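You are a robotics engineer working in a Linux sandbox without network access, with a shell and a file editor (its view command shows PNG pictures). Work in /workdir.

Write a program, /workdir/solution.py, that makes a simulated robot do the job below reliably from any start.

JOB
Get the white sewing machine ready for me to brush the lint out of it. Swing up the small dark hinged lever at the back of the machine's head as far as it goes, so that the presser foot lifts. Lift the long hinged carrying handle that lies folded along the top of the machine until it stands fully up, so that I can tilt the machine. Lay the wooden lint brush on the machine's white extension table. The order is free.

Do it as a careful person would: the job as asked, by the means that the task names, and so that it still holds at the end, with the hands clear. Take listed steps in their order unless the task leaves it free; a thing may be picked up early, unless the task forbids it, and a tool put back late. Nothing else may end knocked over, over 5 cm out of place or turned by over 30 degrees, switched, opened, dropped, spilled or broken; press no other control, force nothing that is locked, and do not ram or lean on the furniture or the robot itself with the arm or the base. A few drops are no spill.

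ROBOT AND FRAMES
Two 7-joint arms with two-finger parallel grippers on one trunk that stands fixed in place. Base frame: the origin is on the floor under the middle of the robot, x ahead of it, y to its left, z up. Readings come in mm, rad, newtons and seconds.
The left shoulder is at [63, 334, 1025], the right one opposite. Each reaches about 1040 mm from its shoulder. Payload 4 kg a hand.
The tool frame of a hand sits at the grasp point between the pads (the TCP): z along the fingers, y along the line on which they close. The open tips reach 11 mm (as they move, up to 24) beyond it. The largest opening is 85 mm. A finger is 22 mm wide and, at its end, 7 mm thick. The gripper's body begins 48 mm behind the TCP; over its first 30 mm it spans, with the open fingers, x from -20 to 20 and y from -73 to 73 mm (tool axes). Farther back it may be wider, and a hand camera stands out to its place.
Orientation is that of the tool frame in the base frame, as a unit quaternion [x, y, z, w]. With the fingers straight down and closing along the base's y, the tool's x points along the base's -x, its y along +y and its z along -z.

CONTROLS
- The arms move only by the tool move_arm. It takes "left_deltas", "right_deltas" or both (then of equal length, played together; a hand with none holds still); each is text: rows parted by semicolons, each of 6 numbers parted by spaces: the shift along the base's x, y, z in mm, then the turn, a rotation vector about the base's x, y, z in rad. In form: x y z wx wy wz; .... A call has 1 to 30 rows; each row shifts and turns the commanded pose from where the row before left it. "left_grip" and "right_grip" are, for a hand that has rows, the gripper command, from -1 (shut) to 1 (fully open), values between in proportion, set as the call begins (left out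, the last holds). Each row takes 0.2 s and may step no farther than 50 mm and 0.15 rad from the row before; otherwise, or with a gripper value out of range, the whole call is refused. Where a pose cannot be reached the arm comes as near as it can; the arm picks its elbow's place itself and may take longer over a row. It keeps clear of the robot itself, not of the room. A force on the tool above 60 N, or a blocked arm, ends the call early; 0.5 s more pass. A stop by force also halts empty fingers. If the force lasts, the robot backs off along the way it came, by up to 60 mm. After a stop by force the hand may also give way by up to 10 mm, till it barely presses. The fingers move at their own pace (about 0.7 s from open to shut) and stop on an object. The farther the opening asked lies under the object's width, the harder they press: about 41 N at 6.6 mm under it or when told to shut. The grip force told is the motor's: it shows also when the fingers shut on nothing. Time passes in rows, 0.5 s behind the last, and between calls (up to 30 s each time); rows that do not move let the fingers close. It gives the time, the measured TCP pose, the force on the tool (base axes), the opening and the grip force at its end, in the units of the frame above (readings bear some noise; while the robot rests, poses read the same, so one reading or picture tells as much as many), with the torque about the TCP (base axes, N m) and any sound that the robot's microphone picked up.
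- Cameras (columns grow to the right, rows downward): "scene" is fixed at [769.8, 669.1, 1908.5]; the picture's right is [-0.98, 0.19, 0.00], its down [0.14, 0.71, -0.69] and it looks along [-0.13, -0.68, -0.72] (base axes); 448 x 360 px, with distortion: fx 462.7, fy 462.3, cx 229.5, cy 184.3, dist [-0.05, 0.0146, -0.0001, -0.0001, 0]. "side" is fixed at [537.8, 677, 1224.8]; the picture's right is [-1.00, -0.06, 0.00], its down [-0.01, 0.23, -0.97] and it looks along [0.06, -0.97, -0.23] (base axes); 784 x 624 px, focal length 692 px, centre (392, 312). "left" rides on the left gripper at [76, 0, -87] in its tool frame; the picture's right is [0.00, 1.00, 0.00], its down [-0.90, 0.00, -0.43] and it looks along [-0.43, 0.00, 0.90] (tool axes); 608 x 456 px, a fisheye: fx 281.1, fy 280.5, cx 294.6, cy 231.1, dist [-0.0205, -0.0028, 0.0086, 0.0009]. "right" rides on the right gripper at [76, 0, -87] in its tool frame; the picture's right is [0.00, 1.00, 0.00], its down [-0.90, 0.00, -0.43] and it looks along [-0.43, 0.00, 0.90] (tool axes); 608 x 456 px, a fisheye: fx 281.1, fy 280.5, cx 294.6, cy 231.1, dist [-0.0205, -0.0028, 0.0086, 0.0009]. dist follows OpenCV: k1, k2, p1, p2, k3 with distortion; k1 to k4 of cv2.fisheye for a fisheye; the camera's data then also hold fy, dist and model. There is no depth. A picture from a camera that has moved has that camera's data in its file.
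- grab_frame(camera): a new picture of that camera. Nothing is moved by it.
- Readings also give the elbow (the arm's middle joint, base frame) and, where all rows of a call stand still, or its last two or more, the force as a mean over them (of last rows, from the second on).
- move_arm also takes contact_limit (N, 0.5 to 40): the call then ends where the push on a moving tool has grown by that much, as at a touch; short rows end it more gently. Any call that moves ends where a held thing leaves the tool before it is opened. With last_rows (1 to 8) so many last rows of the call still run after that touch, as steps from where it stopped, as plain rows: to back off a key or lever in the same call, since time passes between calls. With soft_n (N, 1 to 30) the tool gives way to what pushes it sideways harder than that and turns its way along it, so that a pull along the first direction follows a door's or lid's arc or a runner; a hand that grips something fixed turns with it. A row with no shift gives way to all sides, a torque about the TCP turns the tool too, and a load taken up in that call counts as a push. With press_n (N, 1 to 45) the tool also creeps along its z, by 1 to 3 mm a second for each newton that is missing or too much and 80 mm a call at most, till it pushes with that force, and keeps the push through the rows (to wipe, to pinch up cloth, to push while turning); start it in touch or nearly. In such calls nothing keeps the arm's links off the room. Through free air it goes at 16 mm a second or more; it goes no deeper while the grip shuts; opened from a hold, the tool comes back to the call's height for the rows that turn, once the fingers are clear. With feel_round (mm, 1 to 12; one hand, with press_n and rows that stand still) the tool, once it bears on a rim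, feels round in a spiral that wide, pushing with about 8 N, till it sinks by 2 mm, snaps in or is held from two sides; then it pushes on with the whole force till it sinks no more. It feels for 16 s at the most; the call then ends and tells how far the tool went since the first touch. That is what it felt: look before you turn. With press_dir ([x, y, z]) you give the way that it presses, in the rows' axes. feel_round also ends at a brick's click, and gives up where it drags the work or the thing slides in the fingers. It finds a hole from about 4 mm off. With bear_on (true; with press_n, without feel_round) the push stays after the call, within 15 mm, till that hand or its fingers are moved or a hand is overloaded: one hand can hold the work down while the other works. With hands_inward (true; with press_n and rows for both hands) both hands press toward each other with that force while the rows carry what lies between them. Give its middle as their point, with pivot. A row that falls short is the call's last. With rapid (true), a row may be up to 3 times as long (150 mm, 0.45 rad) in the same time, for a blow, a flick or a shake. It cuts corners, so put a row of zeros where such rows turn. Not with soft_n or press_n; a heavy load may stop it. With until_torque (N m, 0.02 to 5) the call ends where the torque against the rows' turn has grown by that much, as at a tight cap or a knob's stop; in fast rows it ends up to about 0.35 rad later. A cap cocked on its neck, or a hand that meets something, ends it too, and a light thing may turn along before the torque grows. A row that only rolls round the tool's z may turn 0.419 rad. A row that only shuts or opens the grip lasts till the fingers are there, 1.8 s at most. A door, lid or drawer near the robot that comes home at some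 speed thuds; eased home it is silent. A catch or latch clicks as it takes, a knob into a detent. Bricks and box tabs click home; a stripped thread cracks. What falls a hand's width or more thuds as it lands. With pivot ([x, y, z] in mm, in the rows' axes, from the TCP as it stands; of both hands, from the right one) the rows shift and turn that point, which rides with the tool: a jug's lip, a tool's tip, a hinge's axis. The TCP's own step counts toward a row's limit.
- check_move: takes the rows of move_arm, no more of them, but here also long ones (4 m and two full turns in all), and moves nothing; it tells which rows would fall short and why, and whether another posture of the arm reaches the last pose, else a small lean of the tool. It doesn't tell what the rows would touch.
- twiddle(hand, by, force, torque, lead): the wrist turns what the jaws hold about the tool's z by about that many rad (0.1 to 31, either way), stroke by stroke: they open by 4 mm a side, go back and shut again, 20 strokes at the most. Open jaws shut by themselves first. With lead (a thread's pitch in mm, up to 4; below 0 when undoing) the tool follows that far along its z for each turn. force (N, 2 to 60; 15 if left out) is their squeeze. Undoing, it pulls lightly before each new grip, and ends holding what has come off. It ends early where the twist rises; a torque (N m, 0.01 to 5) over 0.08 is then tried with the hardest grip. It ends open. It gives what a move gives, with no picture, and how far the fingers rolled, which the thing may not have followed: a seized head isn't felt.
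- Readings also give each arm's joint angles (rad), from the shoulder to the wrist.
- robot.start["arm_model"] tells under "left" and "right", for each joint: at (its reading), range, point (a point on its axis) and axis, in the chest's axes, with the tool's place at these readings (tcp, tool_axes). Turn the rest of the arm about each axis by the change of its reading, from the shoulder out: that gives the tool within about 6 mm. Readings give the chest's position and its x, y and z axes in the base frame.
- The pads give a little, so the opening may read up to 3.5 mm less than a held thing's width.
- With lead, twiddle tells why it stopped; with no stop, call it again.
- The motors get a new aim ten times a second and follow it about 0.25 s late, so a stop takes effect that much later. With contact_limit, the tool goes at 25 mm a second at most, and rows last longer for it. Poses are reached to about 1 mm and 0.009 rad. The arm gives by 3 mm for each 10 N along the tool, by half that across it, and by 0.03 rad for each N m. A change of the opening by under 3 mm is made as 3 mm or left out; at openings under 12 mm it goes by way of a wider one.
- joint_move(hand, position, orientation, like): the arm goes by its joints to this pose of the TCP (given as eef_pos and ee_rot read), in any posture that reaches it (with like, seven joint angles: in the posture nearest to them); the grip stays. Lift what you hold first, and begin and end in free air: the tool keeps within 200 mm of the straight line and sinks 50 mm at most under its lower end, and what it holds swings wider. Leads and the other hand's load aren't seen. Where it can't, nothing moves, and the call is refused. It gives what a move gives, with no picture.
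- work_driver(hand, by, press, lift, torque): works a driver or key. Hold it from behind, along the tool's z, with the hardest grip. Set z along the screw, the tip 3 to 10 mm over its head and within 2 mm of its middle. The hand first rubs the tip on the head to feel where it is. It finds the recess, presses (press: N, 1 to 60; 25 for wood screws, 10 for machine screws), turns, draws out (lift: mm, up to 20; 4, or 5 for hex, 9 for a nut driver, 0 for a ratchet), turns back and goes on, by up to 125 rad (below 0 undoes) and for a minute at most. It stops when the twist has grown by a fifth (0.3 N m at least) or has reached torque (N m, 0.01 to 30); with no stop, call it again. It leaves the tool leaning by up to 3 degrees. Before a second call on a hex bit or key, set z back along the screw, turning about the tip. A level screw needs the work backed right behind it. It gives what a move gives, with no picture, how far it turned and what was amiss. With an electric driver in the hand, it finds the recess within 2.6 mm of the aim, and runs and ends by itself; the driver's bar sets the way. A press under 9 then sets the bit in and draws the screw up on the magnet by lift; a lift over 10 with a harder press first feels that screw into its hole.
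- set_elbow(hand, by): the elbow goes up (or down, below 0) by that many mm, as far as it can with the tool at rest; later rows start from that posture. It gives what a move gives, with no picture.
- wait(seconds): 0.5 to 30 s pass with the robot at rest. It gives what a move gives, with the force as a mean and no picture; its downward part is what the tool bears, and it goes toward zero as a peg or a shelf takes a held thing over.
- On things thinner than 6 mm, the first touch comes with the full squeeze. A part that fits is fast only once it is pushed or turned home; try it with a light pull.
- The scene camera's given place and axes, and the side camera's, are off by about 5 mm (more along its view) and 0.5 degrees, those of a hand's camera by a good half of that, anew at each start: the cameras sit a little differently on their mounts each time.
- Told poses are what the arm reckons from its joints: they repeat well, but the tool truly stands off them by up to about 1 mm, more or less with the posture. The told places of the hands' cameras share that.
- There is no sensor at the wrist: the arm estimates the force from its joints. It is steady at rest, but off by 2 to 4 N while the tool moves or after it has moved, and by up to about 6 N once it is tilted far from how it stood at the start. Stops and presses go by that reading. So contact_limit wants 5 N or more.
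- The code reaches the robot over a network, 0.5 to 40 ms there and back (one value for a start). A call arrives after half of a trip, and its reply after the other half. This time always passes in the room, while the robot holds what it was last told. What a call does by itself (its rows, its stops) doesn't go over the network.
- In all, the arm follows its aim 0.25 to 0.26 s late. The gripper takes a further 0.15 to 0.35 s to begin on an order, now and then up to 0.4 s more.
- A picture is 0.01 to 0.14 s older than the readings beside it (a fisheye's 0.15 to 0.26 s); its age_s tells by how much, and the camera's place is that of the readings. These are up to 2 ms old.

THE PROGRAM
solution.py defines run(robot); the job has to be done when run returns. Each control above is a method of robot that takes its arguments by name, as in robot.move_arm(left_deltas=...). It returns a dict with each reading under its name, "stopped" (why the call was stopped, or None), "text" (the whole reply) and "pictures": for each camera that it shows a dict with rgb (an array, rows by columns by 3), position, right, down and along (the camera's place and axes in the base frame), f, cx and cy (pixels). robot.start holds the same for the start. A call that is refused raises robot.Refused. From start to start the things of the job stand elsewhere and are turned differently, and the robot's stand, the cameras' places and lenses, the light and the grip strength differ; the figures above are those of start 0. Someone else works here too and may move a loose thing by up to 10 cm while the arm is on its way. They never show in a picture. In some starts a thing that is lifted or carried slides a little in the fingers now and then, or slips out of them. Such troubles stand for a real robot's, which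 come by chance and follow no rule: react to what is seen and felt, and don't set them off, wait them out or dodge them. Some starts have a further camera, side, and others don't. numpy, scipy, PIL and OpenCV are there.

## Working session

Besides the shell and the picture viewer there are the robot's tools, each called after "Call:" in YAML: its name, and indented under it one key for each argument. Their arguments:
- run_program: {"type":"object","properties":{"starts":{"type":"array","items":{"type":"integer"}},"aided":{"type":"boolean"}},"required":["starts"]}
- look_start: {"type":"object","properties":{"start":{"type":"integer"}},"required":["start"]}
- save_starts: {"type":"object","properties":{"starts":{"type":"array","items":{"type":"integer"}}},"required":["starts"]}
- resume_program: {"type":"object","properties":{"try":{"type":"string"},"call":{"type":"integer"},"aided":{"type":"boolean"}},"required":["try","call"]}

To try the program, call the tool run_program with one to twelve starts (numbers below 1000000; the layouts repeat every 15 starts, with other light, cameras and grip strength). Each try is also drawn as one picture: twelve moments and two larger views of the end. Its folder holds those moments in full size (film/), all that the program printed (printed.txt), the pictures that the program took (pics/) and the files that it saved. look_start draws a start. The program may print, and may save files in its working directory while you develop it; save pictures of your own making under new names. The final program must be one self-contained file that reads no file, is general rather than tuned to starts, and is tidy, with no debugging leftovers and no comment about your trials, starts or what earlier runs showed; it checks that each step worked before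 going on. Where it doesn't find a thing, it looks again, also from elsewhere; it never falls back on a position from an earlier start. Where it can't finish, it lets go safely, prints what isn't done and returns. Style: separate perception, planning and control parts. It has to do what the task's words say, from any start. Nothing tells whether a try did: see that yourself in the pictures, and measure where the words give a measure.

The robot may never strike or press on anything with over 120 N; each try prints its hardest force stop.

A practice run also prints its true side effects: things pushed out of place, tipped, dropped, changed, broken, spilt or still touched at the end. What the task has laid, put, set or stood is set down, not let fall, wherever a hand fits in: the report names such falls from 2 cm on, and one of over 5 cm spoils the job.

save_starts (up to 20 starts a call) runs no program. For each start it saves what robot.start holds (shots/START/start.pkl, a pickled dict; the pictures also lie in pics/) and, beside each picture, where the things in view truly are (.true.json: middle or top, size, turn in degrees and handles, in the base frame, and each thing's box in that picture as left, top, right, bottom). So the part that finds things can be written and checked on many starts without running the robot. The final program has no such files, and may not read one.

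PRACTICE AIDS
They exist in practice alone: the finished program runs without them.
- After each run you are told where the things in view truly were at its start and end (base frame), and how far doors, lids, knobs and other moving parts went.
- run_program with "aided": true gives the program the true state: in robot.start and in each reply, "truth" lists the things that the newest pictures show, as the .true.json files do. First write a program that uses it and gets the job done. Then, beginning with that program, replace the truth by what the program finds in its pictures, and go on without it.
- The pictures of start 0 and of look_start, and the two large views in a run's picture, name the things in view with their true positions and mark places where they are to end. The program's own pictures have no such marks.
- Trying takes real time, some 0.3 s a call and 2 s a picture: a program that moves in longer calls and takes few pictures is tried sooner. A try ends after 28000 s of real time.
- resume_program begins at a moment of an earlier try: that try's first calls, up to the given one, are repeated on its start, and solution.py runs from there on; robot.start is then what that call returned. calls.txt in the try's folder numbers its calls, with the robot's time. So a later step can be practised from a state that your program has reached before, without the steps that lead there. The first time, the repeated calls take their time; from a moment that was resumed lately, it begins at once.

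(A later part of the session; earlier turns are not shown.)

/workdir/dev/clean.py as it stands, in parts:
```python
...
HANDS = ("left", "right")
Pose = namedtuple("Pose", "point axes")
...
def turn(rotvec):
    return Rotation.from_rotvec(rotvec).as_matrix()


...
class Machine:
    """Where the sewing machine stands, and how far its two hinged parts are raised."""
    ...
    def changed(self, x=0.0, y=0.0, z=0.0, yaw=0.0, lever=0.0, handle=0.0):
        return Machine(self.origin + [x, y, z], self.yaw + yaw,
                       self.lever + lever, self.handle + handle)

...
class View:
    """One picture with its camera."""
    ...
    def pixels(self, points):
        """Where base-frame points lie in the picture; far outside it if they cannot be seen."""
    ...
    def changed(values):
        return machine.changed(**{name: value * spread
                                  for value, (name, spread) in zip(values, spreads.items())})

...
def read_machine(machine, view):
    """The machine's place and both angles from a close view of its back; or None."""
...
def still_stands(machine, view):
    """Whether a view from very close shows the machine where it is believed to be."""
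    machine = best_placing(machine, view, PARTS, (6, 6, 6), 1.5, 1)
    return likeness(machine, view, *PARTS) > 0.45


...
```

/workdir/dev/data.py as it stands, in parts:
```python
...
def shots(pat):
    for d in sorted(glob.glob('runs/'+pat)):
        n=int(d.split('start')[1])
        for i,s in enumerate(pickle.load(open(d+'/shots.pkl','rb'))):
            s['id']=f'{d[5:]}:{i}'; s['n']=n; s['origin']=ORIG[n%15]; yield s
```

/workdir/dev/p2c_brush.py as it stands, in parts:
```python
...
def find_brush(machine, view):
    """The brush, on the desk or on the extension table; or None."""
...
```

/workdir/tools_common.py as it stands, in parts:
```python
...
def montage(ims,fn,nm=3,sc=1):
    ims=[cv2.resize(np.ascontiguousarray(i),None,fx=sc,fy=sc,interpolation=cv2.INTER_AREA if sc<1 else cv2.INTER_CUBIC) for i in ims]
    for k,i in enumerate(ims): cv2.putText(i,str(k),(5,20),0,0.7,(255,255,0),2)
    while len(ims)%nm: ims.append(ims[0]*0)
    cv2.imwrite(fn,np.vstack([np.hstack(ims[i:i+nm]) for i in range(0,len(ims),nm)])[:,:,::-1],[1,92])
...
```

Call:
run_program:
  starts: [106,107,109,110,113,116]

```text
start 106: the program ran to its end; ended at 161 s after 68 calls; force stops 0; side effects: none; picture: runs/008_start106/film.png
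truly, at the start (base frame, mm): presser foot lever middle [744.0, -176.0, 904.0], turned to 0.5 degrees (shut 0.0, open 60.0); carrying handle middle [942.0, -153.0, 1022.0], turned to -0.0 degrees (shut 0.0, open 88.0); lint brush middle [1011.0, 38.0, 763.0], turned 164.0 degrees; extension table top top [600.0, -240.0, 830.0], turned 180.0 degrees; start-stop key middle [705.0, -265.0, 1041.0], slid to -0.0 (shut 0.0, open 2.0); foot pressure wheel middle [687.0, -202.0, 993.0], turned to 0.0 degrees (shut 0.0, open 90.0); thread tension knob middle [799.0, -250.0, 1044.0], turned to 60.0 degrees (shut 0.0, open 120.0)
truly, at the end (base frame, mm): presser foot lever middle [744.0, -150.0, 940.0], turned to 59.6 degrees (shut 0.0, open 60.0); carrying handle middle [942.0, -198.0, 1069.0], turned to 88.0 degrees (shut 0.0, open 88.0); lint brush middle [586.0, -226.0, 843.0], turned 134.0 degrees; extension table top top [600.0, -240.0, 830.0], turned 180.0 degrees; foot pressure wheel middle [687.0, -202.0, 993.0], turned to 0.0 degrees (shut 0.0, open 90.0); start-stop key middle [705.0, -265.0, 1041.0], slid to -0.0 (shut 0.0, open 2.0); thread tension knob middle [799.0, -250.0, 1044.0], turned to 60.0 degrees (shut 0.0, open 120.0); spool cap middle [943.0, -182.0, 1039.0], turned -91.0 degrees; presser foot middle [732.0, -227.0, 868.0], slid to 8.9 (shut 0.0, open 9.0); reverse key middle [760.0, -297.0, 955.0], slid to -0.0 (shut 0.0, open 2.0); peach thread spool middle [978.0, -182.0, 1038.0], turned 90.0 degrees; presser foot sole middle [732.0, -239.0, 841.0], slid to 2.1 (shut 0.0, open 2.0); speed slider middle [849.0, -304.0, 968.0], slid to 0.0 (shut 0.0, open 80.0); extension table middle [732.0, -241.0, 790.0], turned 180.0 degrees; sewing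 machine middle [885.0, -220.0, 906.0], turned 180.0 degrees; upper mermaid body piece middle [728.0, -294.0, 831.0], its own corners [[744.0, -231.0, 831.0], [712.0, -231.0, 831.0], [714.0, -350.0, 831.0], [751.0, -338.0, 831.0]], 100% lying open
truly, parts that move: presser foot lever turns from 0 (shut) to 60 (open) degrees: 0.5 at the start, 0.5 to 60 on the way, 59.6 at the end; carrying handle turns from 0 (shut) to 88 (open) degrees: -0 at the start, -0 to 88 on the way, 88 at the end; start-stop key slides from 0 (shut) to 2 (open) mm: -0 at the start, -0 to -0 on the way, -0 at the end; foot pressure wheel turns from 0 (shut) to 90 (open) degrees: 0 at the start, 0 to 0 on the way, 0 at the end; thread tension knob turns from 0 (shut) to 120 (open) degrees: 60 at the start, 60 to 60 on the way, 60 at the end; presser foot slides from 0 (shut) to 9 (open) mm: 0.1 at the start, 0.1 to 9 on the way, 8.9 at the end; presser foot sole slides from 0 (shut) to 2 (open) mm: 1.8 at the start, 1.8 to 2.1 on the way, 2.1 at the end; bobbin winder spindle turns from 0 (shut) to 360 (open) degrees: 0 at the start, 0 to 0 on the way, 0 at the end

start 107: the program ran to its end; ended at 198 s after 86 calls; force stops 0; side effects: none; picture: runs/008_start107/film.png
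truly, at the start (base frame, mm): presser foot lever middle [544.0, -76.0, 904.0], turned to 0.5 degrees (shut 0.0, open 60.0); carrying handle middle [742.0, -53.0, 1022.0], turned to -0.0 degrees (shut 0.0, open 88.0); lint brush middle [805.0, 198.0, 763.0], turned -53.0 degrees; extension table top top [400.0, -140.0, 830.0], turned 180.0 degrees; start-stop key middle [505.0, -165.0, 1041.0], slid to -0.0 (shut 0.0, open 2.0); foot pressure wheel middle [487.0, -102.0, 993.0], turned to 0.0 degrees (shut 0.0, open 90.0); thread tension knob middle [599.0, -150.0, 1044.0], turned to 60.0 degrees (shut 0.0, open 120.0); needle bar middle [531.0, -142.0, 880.0], slid to 0.0 (shut 0.0, open 27.0); speed slider middle [649.0, -204.0, 968.0], slid to 0.0 (shut 0.0, open 80.0); presser foot middle [532.0, -127.0, 860.0], slid to 0.1 (shut 0.0, open 9.0); extension table middle [532.0, -141.0, 790.0], turned 180.0 degrees; upper mermaid body piece middle [528.0, -194.0, 831.0], its own corners [[544.0, -132.0, 831.0], [512.0, -132.0, 831.0], [514.0, -251.0, 831.0], [551.0, -238.0, 831.0]], 100% lying open; presser foot sole middle [532.0, -140.0, 832.0], slid to 1.8 (shut 0.0, open 2.0)
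truly, at the end (base frame, mm): presser foot lever middle [544.0, -50.0, 940.0], turned to 59.6 degrees (shut 0.0, open 60.0); carrying handle middle [742.0, -98.0, 1069.0], turned to 88.0 degrees (shut 0.0, open 88.0); lint brush middle [387.0, -123.0, 843.0], turned -92.0 degrees; extension table top top [400.0, -140.0, 830.0], turned 180.0 degrees; foot pressure wheel middle [487.0, -102.0, 993.0], turned to 0.0 degrees (shut 0.0, open 90.0); start-stop key middle [505.0, -165.0, 1041.0], slid to -0.0 (shut 0.0, open 2.0); thread tension knob middle [599.0, -150.0, 1044.0], turned to 60.0 degrees (shut 0.0, open 120.0); spool cap middle [743.0, -82.0, 1039.0], turned 90.0 degrees; presser foot middle [532.0, -127.0, 868.0], slid to 8.9 (shut 0.0, open 9.0); needle bar middle [531.0, -142.0, 880.0], slid to 0.6 (shut 0.0, open 27.0); reverse key middle [560.0, -198.0, 955.0], slid to -0.0 (shut 0.0, open 2.0); peach thread spool middle [778.0, -82.0, 1038.0], turned 91.0 degrees; presser foot sole middle [532.0, -140.0, 841.0], slid to 2.1 (shut 0.0, open 2.0); speed slider middle [649.0, -204.0, 968.0], slid to 0.0 (shut 0.0, open 80.0); extension table middle [532.0, -141.0, 790.0], turned 180.0 degrees; sewing machine middle [685.0, -120.0, 906.0], turned 180.0 degrees
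truly, parts that move: presser foot lever turns from 0 (shut) to 60 (open) degrees: 0.5 at the start, 0.5 to 60 on the way, 59.6 at the end; carrying handle turns from 0 (shut) to 88 (open) degrees: -0 at the start, -0 to 88 on the way, 88 at the end; start-stop key slides from 0 (shut) to 2 (open) mm: -0 at the start, -0 to -0 on the way, -0 at the end; foot pressure wheel turns from 0 (shut) to 90 (open) degrees: 0 at the start, 0 to 0 on the way, 0 at the end; thread tension knob turns from 0 (shut) to 120 (open) degrees: 60 at the start, 60 to 60 on the way, 60 at the end; needle bar slides from 0 (shut) to 27 (open) mm: 0 at the start, 0 to 0.6 on the way, 0.6 at the end; speed slider slides from 0 (shut) to 80 (open) mm: 0 at the start, 0 to 0 on the way, 0 at the end; presser foot slides from 0 (shut) to 9 (open) mm: 0.1 at the start, 0.1 to 9 on the way, 8.9 at the end
Setback: the brush is no longer where it was seen.

start 109: the program ran to its end; ended at 230 s after 112 calls; force stops 0; side effects: none; picture: runs/008_start109/film.png
truly, at the start (base frame, mm): presser foot lever middle [644.0, -276.0, 904.0], turned to 0.5 degrees (shut 0.0, open 60.0); carrying handle middle [842.0, -253.0, 1022.0], turned to -0.0 degrees (shut 0.0, open 88.0); lint brush middle [891.0, -96.0, 763.0], turned -172.0 degrees; extension table top top [500.0, -340.0, 830.0], turned 180.0 degrees; start-stop key middle [605.0, -365.0, 1041.0], slid to -0.0 (shut 0.0, open 2.0); foot pressure wheel middle [587.0, -302.0, 993.0], turned to 0.0 degrees (shut 0.0, open 90.0); thread tension knob middle [699.0, -350.0, 1044.0], turned to 60.0 degrees (shut 0.0, open 120.0)
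truly, at the end (base frame, mm): presser foot lever middle [644.0, -250.0, 940.0], turned to 59.6 degrees (shut 0.0, open 60.0); carrying handle middle [842.0, -298.0, 1069.0], turned to 88.0 degrees (shut 0.0, open 88.0); lint brush middle [484.0, -327.0, 841.0], turned -153.0 degrees; extension table top top [500.0, -340.0, 830.0], turned 180.0 degrees; foot pressure wheel middle [587.0, -302.0, 993.0], turned to 0.0 degrees (shut 0.0, open 90.0); start-stop key middle [605.0, -365.0, 1041.0], slid to -0.0 (shut 0.0, open 2.0); thread tension knob middle [699.0, -350.0, 1044.0], turned to 60.0 degrees (shut 0.0, open 120.0); spool cap middle [843.0, -282.0, 1039.0], turned 90.0 degrees; presser foot middle [632.0, -327.0, 868.0], slid to 8.9 (shut 0.0, open 9.0); peach thread spool middle [878.0, -282.0, 1038.0], turned 91.0 degrees; presser foot sole middle [632.0, -340.0, 841.0], slid to 2.1 (shut 0.0, open 2.0); extension table middle [632.0, -341.0, 790.0], turned 180.0 degrees; sewing machine middle [785.0, -320.0, 906.0], turned 180.0 degrees; upper mermaid body piece middle [628.0, -394.0, 831.0], its own corners [[644.0, -332.0, 831.0], [612.0, -332.0, 831.0], [614.0, -451.0, 831.0], [651.0, -438.0, 831.0]], 100% lying open; teal tail piece middle [644.0, 63.0, 750.0], its own corners [[672.0, 175.0, 750.0], [589.0, 163.0, 750.0], [638.0, -42.0, 750.0], [696.0, -34.0, 750.0]], 100% lying open; bobbin winder spindle middle [922.0, -364.0, 1046.0], turned to 0.0 degrees (shut 0.0, open 360.0)
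truly, parts that move: presser foot lever turns from 0 (shut) to 60 (open) degrees: 0.5 at the start, 0.5 to 60 on the way, 59.6 at the end; carrying handle turns from 0 (shut) to 88 (open) degrees: -0 at the start, -0 to 88 on the way, 88 at the end; start-stop key slides from 0 (shut) to 2 (open) mm: -0 at the start, -0 to -0 on the way, -0 at the end; foot pressure wheel turns from 0 (shut) to 90 (open) degrees: 0 at the start, 0 to 0 on the way, 0 at the end; thread tension knob turns from 0 (shut) to 120 (open) degrees: 60 at the start, 60 to 60 on the way, 60 at the end; presser foot slides from 0 (shut) to 9 (open) mm: 0.1 at the start, 0.1 to 9 on the way, 8.9 at the end; presser foot sole slides from 0 (shut) to 2 (open) mm: 1.8 at the start, 1.8 to 2.1 on the way, 2.1 at the end; bobbin winder spindle turns from 0 (shut) to 360 (open) degrees: 0 at the start, 0 to 0 on the way, 0 at the end
Setback: the brush slipped out of the fingers.
Setback: the fingers missed the brush.
Setback: the brush slipped out of the fingers.

start 110: the program ran to its end; ended at 174 s after 73 calls; force stops 0; side effects: none; picture: runs/008_start110/film.png
truly, at the start (base frame, mm): presser foot lever middle [694.0, -226.0, 904.0], turned to 0.5 degrees (shut 0.0, open 60.0); carrying handle middle [892.0, -203.0, 1022.0], turned to -0.0 degrees (shut 0.0, open 88.0); lint brush middle [906.0, -2.0, 763.0], turned -26.0 degrees; extension table top top [550.0, -290.0, 830.0], turned 180.0 degrees; start-stop key middle [655.0, -315.0, 1041.0], slid to -0.0 (shut 0.0, open 2.0); foot pressure wheel middle [637.0, -252.0, 993.0], turned to 0.0 degrees (shut 0.0, open 90.0)
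truly, at the end (base frame, mm): presser foot lever middle [694.0, -200.0, 940.0], turned to 59.6 degrees (shut 0.0, open 60.0); carrying handle middle [892.0, -248.0, 1069.0], turned to 88.0 degrees (shut 0.0, open 88.0); lint brush middle [535.0, -273.0, 843.0], turned -56.0 degrees; extension table top top [550.0, -290.0, 830.0], turned 180.0 degrees; foot pressure wheel middle [637.0, -252.0, 993.0], turned to 0.0 degrees (shut 0.0, open 90.0); start-stop key middle [655.0, -315.0, 1041.0], slid to -0.0 (shut 0.0, open 2.0); thread tension knob middle [749.0, -300.0, 1044.0], turned to 60.0 degrees (shut 0.0, open 120.0); spool cap middle [893.0, -232.0, 1039.0], turned -92.0 degrees; presser foot middle [682.0, -277.0, 868.0], slid to 8.9 (shut 0.0, open 9.0); needle bar middle [681.0, -292.0, 879.0], slid to 0.7 (shut 0.0, open 27.0); peach thread spool middle [928.0, -232.0, 1038.0], turned 91.0 degrees; presser foot sole middle [682.0, -290.0, 841.0], slid to 2.1 (shut 0.0, open 2.0); speed slider middle [799.0, -354.0, 968.0], slid to 0.0 (shut 0.0, open 80.0); extension table middle [682.0, -291.0, 790.0], turned 180.0 degrees; sewing machine middle [835.0, -270.0, 906.0], turned 180.0 degrees; upper mermaid body piece middle [678.0, -344.0, 831.0], its own corners [[694.0, -282.0, 831.0], [662.0, -282.0, 831.0], [664.0, -401.0, 831.0], [701.0, -388.0, 831.0]], 100% lying open
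truly, parts that move: presser foot lever turns from 0 (shut) to 60 (open) degrees: 0.5 at the start, 0.5 to 60 on the way, 59.6 at the end; carrying handle turns from 0 (shut) to 88 (open) degrees: -0 at the start, -0 to 88 on the way, 88 at the end; start-stop key slides from 0 (shut) to 2 (open) mm: -0 at the start, -0 to -0 on the way, -0 at the end; foot pressure wheel turns from 0 (shut) to 90 (open) degrees: 0 at the start, 0 to 0 on the way, 0 at the end; thread tension knob turns from 0 (shut) to 120 (open) degrees: 60 at the start, 60 to 60 on the way, 60 at the end; needle bar slides from 0 (shut) to 27 (open) mm: 0 at the start, 0 to 0.7 on the way, 0.7 at the end; presser foot slides from 0 (shut) to 9 (open) mm: 0.1 at the start, 0.1 to 9 on the way, 8.9 at the end; presser foot sole slides from 0 (shut) to 2 (open) mm: 1.8 at the start, 1.8 to 2.1 on the way, 2.1 at the end

start 113: the program ran to its end; ended at 173 s after 82 calls; force stops 0; side effects: none; picture: runs/008_start113/film.png
truly, at the start (base frame, mm): presser foot lever middle [594.0, -126.0, 904.0], turned to 0.5 degrees (shut 0.0, open 60.0); carrying handle middle [792.0, -103.0, 1022.0], turned to -0.0 degrees (shut 0.0, open 88.0); lint brush middle [600.0, 45.0, 763.0], turned -37.0 degrees; extension table top top [450.0, -190.0, 830.0], turned 180.0 degrees; start-stop key middle [555.0, -215.0, 1041.0], slid to -0.0 (shut 0.0, open 2.0); foot pressure wheel middle [537.0, -152.0, 993.0], turned to 0.0 degrees (shut 0.0, open 90.0); thread tension knob middle [649.0, -200.0, 1044.0], turned to 60.0 degrees (shut 0.0, open 120.0); needle bar middle [581.0, -192.0, 880.0], slid to 0.0 (shut 0.0, open 27.0); presser foot middle [582.0, -177.0, 860.0],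 slid to 0.1 (shut 0.0, open 9.0); extension table middle [582.0, -191.0, 790.0], turned 180.0 degrees; presser foot sole middle [582.0, -190.0, 832.0], slid to 1.8 (shut 0.0, open 2.0); upper mermaid body piece middle [578.0, -244.0, 831.0], its own corners [[594.0, -182.0, 831.0], [562.0, -182.0, 831.0], [564.0, -301.0, 831.0], [601.0, -288.0, 831.0]], 100% lying open
truly, at the end (base frame, mm): presser foot lever middle [594.0, -100.0, 940.0], turned to 59.6 degrees (shut 0.0, open 60.0); carrying handle middle [792.0, -148.0, 1069.0], turned to 88.0 degrees (shut 0.0, open 88.0); lint brush middle [432.0, -175.0, 843.0], turned -49.0 degrees; extension table top top [450.0, -190.0, 830.0], turned 180.0 degrees; foot pressure wheel middle [537.0, -152.0, 993.0], turned to 0.0 degrees (shut 0.0, open 90.0); start-stop key middle [555.0, -215.0, 1041.0], slid to -0.0 (shut 0.0, open 2.0); thread tension knob middle [649.0, -200.0, 1044.0], turned to 60.0 degrees (shut 0.0, open 120.0); spool cap middle [793.0, -132.0, 1039.0], turned 90.0 degrees; presser foot middle [582.0, -177.0, 868.0], slid to 8.9 (shut 0.0, open 9.0); needle bar middle [581.0, -192.0, 880.0], slid to 0.6 (shut 0.0, open 27.0); peach thread spool middle [828.0, -132.0, 1038.0], turned 91.0 degrees; presser foot sole middle [582.0, -190.0, 841.0], slid to 2.1 (shut 0.0, open 2.0); extension table middle [582.0, -191.0, 790.0], turned 180.0 degrees; sewing machine middle [735.0, -170.0, 906.0], turned 180.0 degrees; upper mermaid body piece middle [578.0, -244.0, 831.0], its own corners [[594.0, -182.0, 831.0], [562.0, -182.0, 831.0], [564.0, -301.0, 831.0], [601.0, -288.0, 831.0]], 100% lying open; teal tail piece middle [594.0, 213.0, 750.0], its own corners [[622.0, 325.0, 750.0], [539.0,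 313.0, 750.0], [589.0, 108.0, 750.0], [646.0, 116.0, 750.0]], 100% lying open
truly, parts that move: presser foot lever turns from 0 (shut) to 60 (open) degrees: 0.5 at the start, 0.5 to 60 on the way, 59.6 at the end; carrying handle turns from 0 (shut) to 88 (open) degrees: -0 at the start, -0 to 88 on the way, 88 at the end; start-stop key slides from 0 (shut) to 2 (open) mm: -0 at the start, -0 to -0 on the way, -0 at the end; foot pressure wheel turns from 0 (shut) to 90 (open) degrees: 0 at the start, 0 to 0 on the way, 0 at the end; thread tension knob turns from 0 (shut) to 120 (open) degrees: 60 at the start, 60 to 60 on the way, 60 at the end; needle bar slides from 0 (shut) to 27 (open) mm: 0 at the start, 0 to 0.6 on the way, 0.6 at the end; presser foot slides from 0 (shut) to 9 (open) mm: 0.1 at the start, 0.1 to 9 on the way, 8.9 at the end; presser foot sole slides from 0 (shut) to 2 (open) mm: 1.8 at the start, 1.8 to 2.1 on the way, 2.1 at the end
Setback: the brush slipped out of the fingers.

start 116: the program ran to its end; ended at 155 s after 68 calls; force stops 0; side effects: none; picture: runs/008_start116/film.png
truly, at the start (base frame, mm): presser foot lever middle [744.0, -376.0, 904.0], turned to 0.5 degrees (shut 0.0, open 60.0); carrying handle middle [942.0, -353.0, 1022.0], turned to -0.0 degrees (shut 0.0, open 88.0); lint brush middle [881.0, -93.0, 763.0], turned -8.0 degrees; extension table top top [600.0, -440.0, 830.0], turned 180.0 degrees; foot pressure wheel middle [687.0, -402.0, 993.0], turned to 0.0 degrees (shut 0.0, open 90.0); start-stop key middle [705.0, -465.0, 1041.0], slid to -0.0 (shut 0.0, open 2.0)
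truly, at the end (base frame, mm): presser foot lever middle [744.0, -350.0, 940.0], turned to 59.6 degrees (shut 0.0, open 60.0); carrying handle middle [942.0, -398.0, 1069.0], turned to 88.0 degrees (shut 0.0, open 88.0); lint brush middle [583.0, -427.0, 843.0], turned -34.0 degrees; extension table top top [600.0, -440.0, 830.0], turned 180.0 degrees; foot pressure wheel middle [687.0, -402.0, 993.0], turned to 0.0 degrees (shut 0.0, open 90.0); start-stop key middle [705.0, -465.0, 1041.0], slid to -0.0 (shut 0.0, open 2.0); thread tension knob middle [799.0, -450.0, 1044.0], turned to 60.0 degrees (shut 0.0, open 120.0); spool cap middle [943.0, -382.0, 1039.0], turned 90.0 degrees; presser foot middle [732.0, -427.0, 868.0], slid to 8.9 (shut 0.0, open 9.0); peach thread spool middle [978.0, -382.0, 1038.0], turned 91.0 degrees; presser foot sole middle [732.0, -440.0, 841.0], slid to 2.1 (shut 0.0, open 2.0); extension table middle [732.0, -441.0, 790.0], turned 180.0 degrees; sewing machine middle [885.0, -420.0, 906.0], turned 180.0 degrees; upper mermaid body piece middle [728.0, -494.0, 831.0], its own corners [[744.0, -432.0, 831.0], [712.0, -432.0, 831.0], [714.0, -551.0, 831.0], [751.0, -538.0, 831.0]], 100% lying open; teal tail piece middle [744.0, -37.0, 750.0], its own corners [[772.0, 75.0, 750.0], [689.0, 63.0, 750.0], [738.0, -142.0, 750.0], [796.0, -134.0, 750.0]], 100% lying open; bobbin winder spindle middle [1022.0, -464.0, 1046.0], turned to -0.0 degrees (shut 0.0, open 360.0)
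truly, parts that move: presser foot lever turns from 0 (shut) to 60 (open) degrees: 0.5 at the start, 0.5 to 60 on the way, 59.6 at the end; carrying handle turns from 0 (shut) to 88 (open) degrees: -0 at the start, -0 to 88 on the way, 88 at the end; foot pressure wheel turns from 0 (shut) to 90 (open) degrees: 0 at the start, 0 to 0 on the way, 0 at the end; start-stop key slides from 0 (shut) to 2 (open) mm: -0 at the start, -0 to -0 on the way, -0 at the end; thread tension knob turns from 0 (shut) to 120 (open) degrees: 60 at the start, 60 to 60 on the way, 60 at the end; presser foot slides from 0 (shut) to 9 (open) mm: 0.1 at the start, 0.1 to 9 on the way, 8.9 at the end; presser foot sole slides from 0 (shut) to 2 (open) mm: 1.8 at the start, 1.8 to 2.1 on the way, 2.1 at the end; bobbin winder spindle turns from 0 (shut) to 360 (open) degrees: 0 at the start, 0 to 0 on the way, -0 at the end
```

```bash
cd /workdir && cat > dev/lg.sh <<'EOF'
#!/bin/bash
grep -E "$2" runs/$1/log.txt | sed 's#/lay_brush##; s#/<module>##; s#/_run_code##; s#_call/##; s#stopped in row##; s#(.* hand): ##; s#the force on the tool changed.*#force#; s#; the commanded.*##; s#look/first_found/##' | cut -c1-135
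EOF
chmod +x dev/lg.sh; dev/lg.sh 008_start107 "brush" | grep -v move_joints | head -14; echo; dev/lg.sh 008_start109 "brush" | grep -v -E "move_joints|draw_off"; grep -H peak runs/008*/log.txt; grep -c REFUSED runs/008*/log.txt
cat > dev/t7.py <<'EOF'
DEBUG=[]
exec(''.join(open(f'dev/{f}.py').read() for f in 'data p1_model p2a_view p2b_machine p2c_brush'.split()))
np.set_printoptions(precision=1,suppress=True,linewidth=200)
E=[];L=[];H=[];A=[];Q=[]
for s in shots(sys.argv[1]):
    if 'survey' in s['who'] and s['cam'] in HANDS:
        a=read_machine(Machine(s['origin']+[7,-9,3],0.01),View(s))
        if a is None: print(s['id'],None,DEBUG); continue
        E.append(np.append(a.origin-s['origin'],np.degrees(a.yaw))); L.append(np.degrees(a.lever)); H.append(np.degrees(a.handle)); Q.append(min(DEBUG))
    elif 'swing_up' in s['who']: still_stands(a,View(s)); A+=DEBUG
print('mean',np.mean(E,0),'sd',np.std(E,0),'min',np.min(E,0),'max',np.max(E,0),'minQ',min(Q),'minA',np.sort(A)[:5].round(2).tolist())
for v in (L,H): v=np.array(v); print(np.percentile(v[v<30],[0,50,100]),np.percentile(v[v>30],[0,50,100]))
EOF
python dev/t7.py '008*'
cat > dev/t6.py <<'EOF'
DEBUG=[]
exec(''.join(open(f'dev/{f}.py').read() for f in 'data p1_model p2a_view p2b_machine p2c_brush'.split()))
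ims=[]
for a in sys.argv[1:]:
    d,ii=a.split(':'); S=list(shots(d))
    for i in ii.split(','):
        s=S[int(i)]; v=View(s); b=find_brush(Machine(s['origin'],0),v); im=s['rgb'].copy()
        print(s['id'],b and ((b.foot-s['origin']).round(),round(np.degrees(b.yaw))))
        if b:
            h=turn(Z*b.yaw)@X*55; p,q=v.pixels(np.array([b.foot-h,b.foot+h])+21*Z).astype(int); cv2.line(im,p,q,(0,255,0),1)
        ims.append(cv2.resize(im,(608,456)))
montage(ims,'v/a.jpg',3,.7)
EOF
python dev/t6.py 008_start107:7,8,9 008_start109:10,11,12
```

```text
43 shot 6 right spot_brush/search_brush
44 shot 7 scene spot_brush/search_brush
50 shot 8 left spot_brush/search_brush/pick_brush
52 135.0 left move/pick_brush [798.9, 208.0, 826.0] F [-0.6, -1.5, -0.2] w 85.1   
54 shot 9 left look/pick_brush
55 139.5 left move/retrace/pick_brush [782.4, 228.2, 916.6] F [-1.1, -0.7, 0.5] w 85.1   
56 140.2 left grip/pick_brush [782.6, 228.1, 916.0] F [-1.4, -1.0, 0.5] w 85.1   
58 shot 10 left spot_brush/search_brush
61 shot 11 left spot_brush/search_brush/pick_brush
63 148.0 left move/pick_brush [791.9, 128.6, 827.7] F [0.0, -0.6, 0.2] w 85.1   
65 shot 12 left look/pick_brush
66 152.7 left move/pick_brush [797.1, 120.3, 774.2] F [-1.5, -1.6, -0.1] w 85.1   
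67 154.2 left grip/pick_brush [797.2, 119.5, 776.1] F [-1.3, -1.9, 3.4] w 22.0   
68 156.0 left move/deliver_brush [797.9, 121.1, 807.5] F [-1.0, -1.5, -0.3] w 22.0   

37 shot 6 right spot_brush/search_brush
38 shot 7 scene spot_brush/search_brush
42 shot 8 right spot_brush/search_brush/pick_brush
44 108.2 right move/pick_brush [862.4, -99.1, 831.4] F [-0.8, -1.8, 0.6] w 85.2   
46 shot 9 right look/pick_brush
47 113.0 right move/pick_brush [877.7, -96.4, 781.0] F [-1.1, -1.7, 2.0] w 85.2   
48 114.5 right grip/pick_brush [877.6, -96.1, 781.0] F [-0.9, -1.8, 1.9] w 22.0   
49 116.2 right move/deliver_brush [877.0, -97.5, 816.7] F [-0.5, -3.1, 0.3] w 22.0   
50 121.5 right move/deliver_brush [546.8, -97.3, 817.4] F [-2.0, -0.5, 1.4] w 0.0    24 the held thing left the tool
54 shot 10 right spot_brush/search_brush
57 shot 11 right spot_brush/search_brush/pick_brush
59 136.4 right move/pick_brush [585.8, -100.1, 835.3] F [-0.4, 1.5, -0.9] w 85.2   
61 shot 12 right look/pick_brush
62 141.1 right move/pick_brush [589.5, -103.3, 780.9] F [-1.1, 1.5, 1.1] w 85.2   
63 142.9 right grip/pick_brush [590.2, -103.1, 781.5] F [-0.6, 0.7, 0.3] w 0.0   
64 144.6 right grip/pick_brush [590.5, -103.2, 780.7] F [-0.6, 1.2, 0.7] w 85.2   
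65 148.9 right move/retrace/pick_brush [574.7, -97.4, 930.0] F [-1.0, 0.3, 0.4] w 85.2   
66 149.7 right grip/pick_brush [574.9, -97.4, 929.6] F [-1.1, 0.2, 0.6] w 85.2   
68 shot 13 right spot_brush/search_brush
71 shot 14 right spot_brush/search_brush/pick_brush
73 158.6 right move/pick_brush [516.0, -135.8, 840.3] F [-1.6, -0.9, 0.3] w 85.2   
75 shot 15 right look/pick_brush
76 163.4 right move/pick_brush [517.6, -145.5, 786.4] F [-2.5, 0.7, -0.1] w 85.2   
77 165.1 right grip/pick_brush [518.0, -144.4, 789.0] F [-1.4, 2.1, 3.4] w 24.0   
78 166.9 right move/deliver_brush [516.8, -146.0, 820.2] F [-1.4, 2.2, 0.6] w 22.8   
79 169.2 right move/deliver_brush [478.3, -98.4, 822.7] F [-1.5, 0.8, 0.1] w 0.0    8 the held thing left the tool
83 shot 16 right spot_brush/search_brush
86 shot 17 right spot_brush/search_brush/pick_brush
88 182.6 right move/pick_brush [486.4, -135.7, 840.0] F [-3.2, 1.3, 0.8] w 85.2   
90 shot 18 right look/pick_brush
91 187.4 right move/pick_brush [491.1, -143.5, 787.1] F [-1.7, 2.9, 3.0] w 85.2   
92 188.9 right grip/pick_brush [491.1, -143.5, 787.3] F [-1.5, 3.0, 3.7] w 27.2   
93 190.7 right move/deliver_brush [490.6, -144.2, 822.7] F [-1.2, -0.5, 0.4] w 27.2   
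94 192.6 right move/deliver_brush [477.2, -98.7, 822.4] F [-2.7, 1.5, 1.2] w 27.2   
95 194.8 right move/deliver_brush [477.0, -98.9, 897.3] F [-1.4, -0.4, -0.7] w 27.2   
96 201.3 right move/deliver_brush [477.3, -246.1, 888.5] F [-0.9, -0.1, 0.0] w 27.2   
97 204.8 right move/deliver_brush [476.5, -319.8, 883.6] F [-3.0, 2.2, 0.2] w 27.2   
98 210.4 right move/ease/set_down/deliver_brush/lay_br [476.8, -319.3, 868.1] F [-1.4, 1.9, 0.9] w 27.2    25 force
99 212.1 right move/ease/set_down/deliver_brush/lay_br [477.0, -319.4, 868.1] F [-1.8, 1.4, 0.9] w 27.2    6 force
100 213.2 right grip/set_down/deliver_brush [476.9, -319.3, 868.0] F [-1.5, 1.3, 0.2] w 50.0   
104 shot 19 right spot_brush/search_brush
111 shot 21 right spot_brush/review
112 shot 22 scene spot_brush/review
runs/008_start106/log.txt:peak 6.9
runs/008_start107/log.txt:peak 6.3
runs/008_start109/log.txt:peak 8.4
runs/008_start110/log.txt:peak 5.2
runs/008_start113/log.txt:peak 7.0
runs/008_start116/log.txt:peak 4.7
runs/008_start106/log.txt:0
runs/008_start107/log.txt:0
runs/008_start109/log.txt:0
runs/008_start110/log.txt:0
runs/008_start113/log.txt:0
runs/008_start116/log.txt:0
mean [-0.8  0.5  1.   0.1] sd [2.  2.1 3.7 0.1] min [-3.1 -3.4 -8.2 -0.2] max [4.1 3.9 5.1 0.3] minQ 0.8333333333333334 minA [0.47, 0.53, 0.56, 0.64, 0.64]
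[-0.2  0.9  1.6] [58.5 59.8 61. ]
[-1.3 -0.3  1.3] [86.6 87.7 88.4]
008_start107:7 (array([247., 308.,   0.]), 127)
008_start107:8 (array([258., 295.,   0.]), 128)
008_start107:9 (array([252., 215.,   0.]), 127)
008_start109:10 (array([-58., 197.,   0.]), 159)
008_start109:11 (array([-58., 197.,   0.]), 159)
008_start109:12 (array([-59., 198.,   0.]), 159)
```

View /workdir/v/a.jpg

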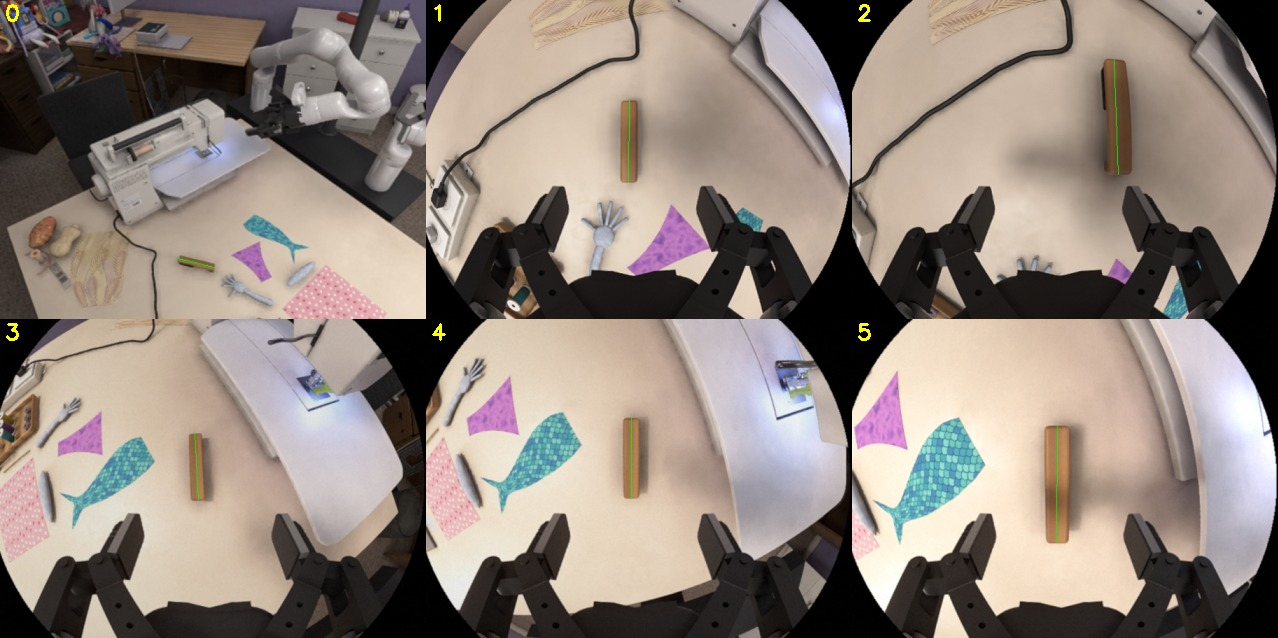

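```bash
cd /workdir && cat > dev/t6b.py <<'EOF'
exec(''.join(open(f'dev/{f}.py').read() for f in 'data p1_model p2a_view'.split()))
FO=(([-11, 42.6, -20], [-11, 42.6, 6], -Y),
    ([-8, 42.6, 9.5], [8, 42.6, 9.5], -Y),
    ([11, 44, 9.5], [11, 48, 9.5], Z),
    ([11, 26, -51], [11, 33, -43.5], Z),
    ([11, 73.5, -42], [11, 72, -52], Y),
    ([11, 4, -50], [11, 11, -48.5], Z))
ims=[]
for d in ('008_start106','008_start110'):
    s=[s for s in shots(d) if 'survey' in s['who']][0]; h=s['cam']; r=s['read']; v=View(s)
    t=Pose(np.array(r[h+'_eef_pos']),Rotation.from_quat(r[h+'_ee_rot']).as_matrix())
    im=cv2.resize(s['rgb'],None,fx=3,fy=3,interpolation=cv2.INTER_CUBIC)
    for (a,b,_),m in product(FO,([1,1,1],[1,-1,1])):
        p,q=((v.pixels(t.point+np.array([a,b])*m@t.axes.T)+.5)*3).astype(int); cv2.line(im,p,q,(255,0,0),1)
    ims.append(im[780:,100:1700])
montage(ims,'v/a.jpg',1,.9)
EOF
python dev/t6b.py
```

```text
(no output)
```

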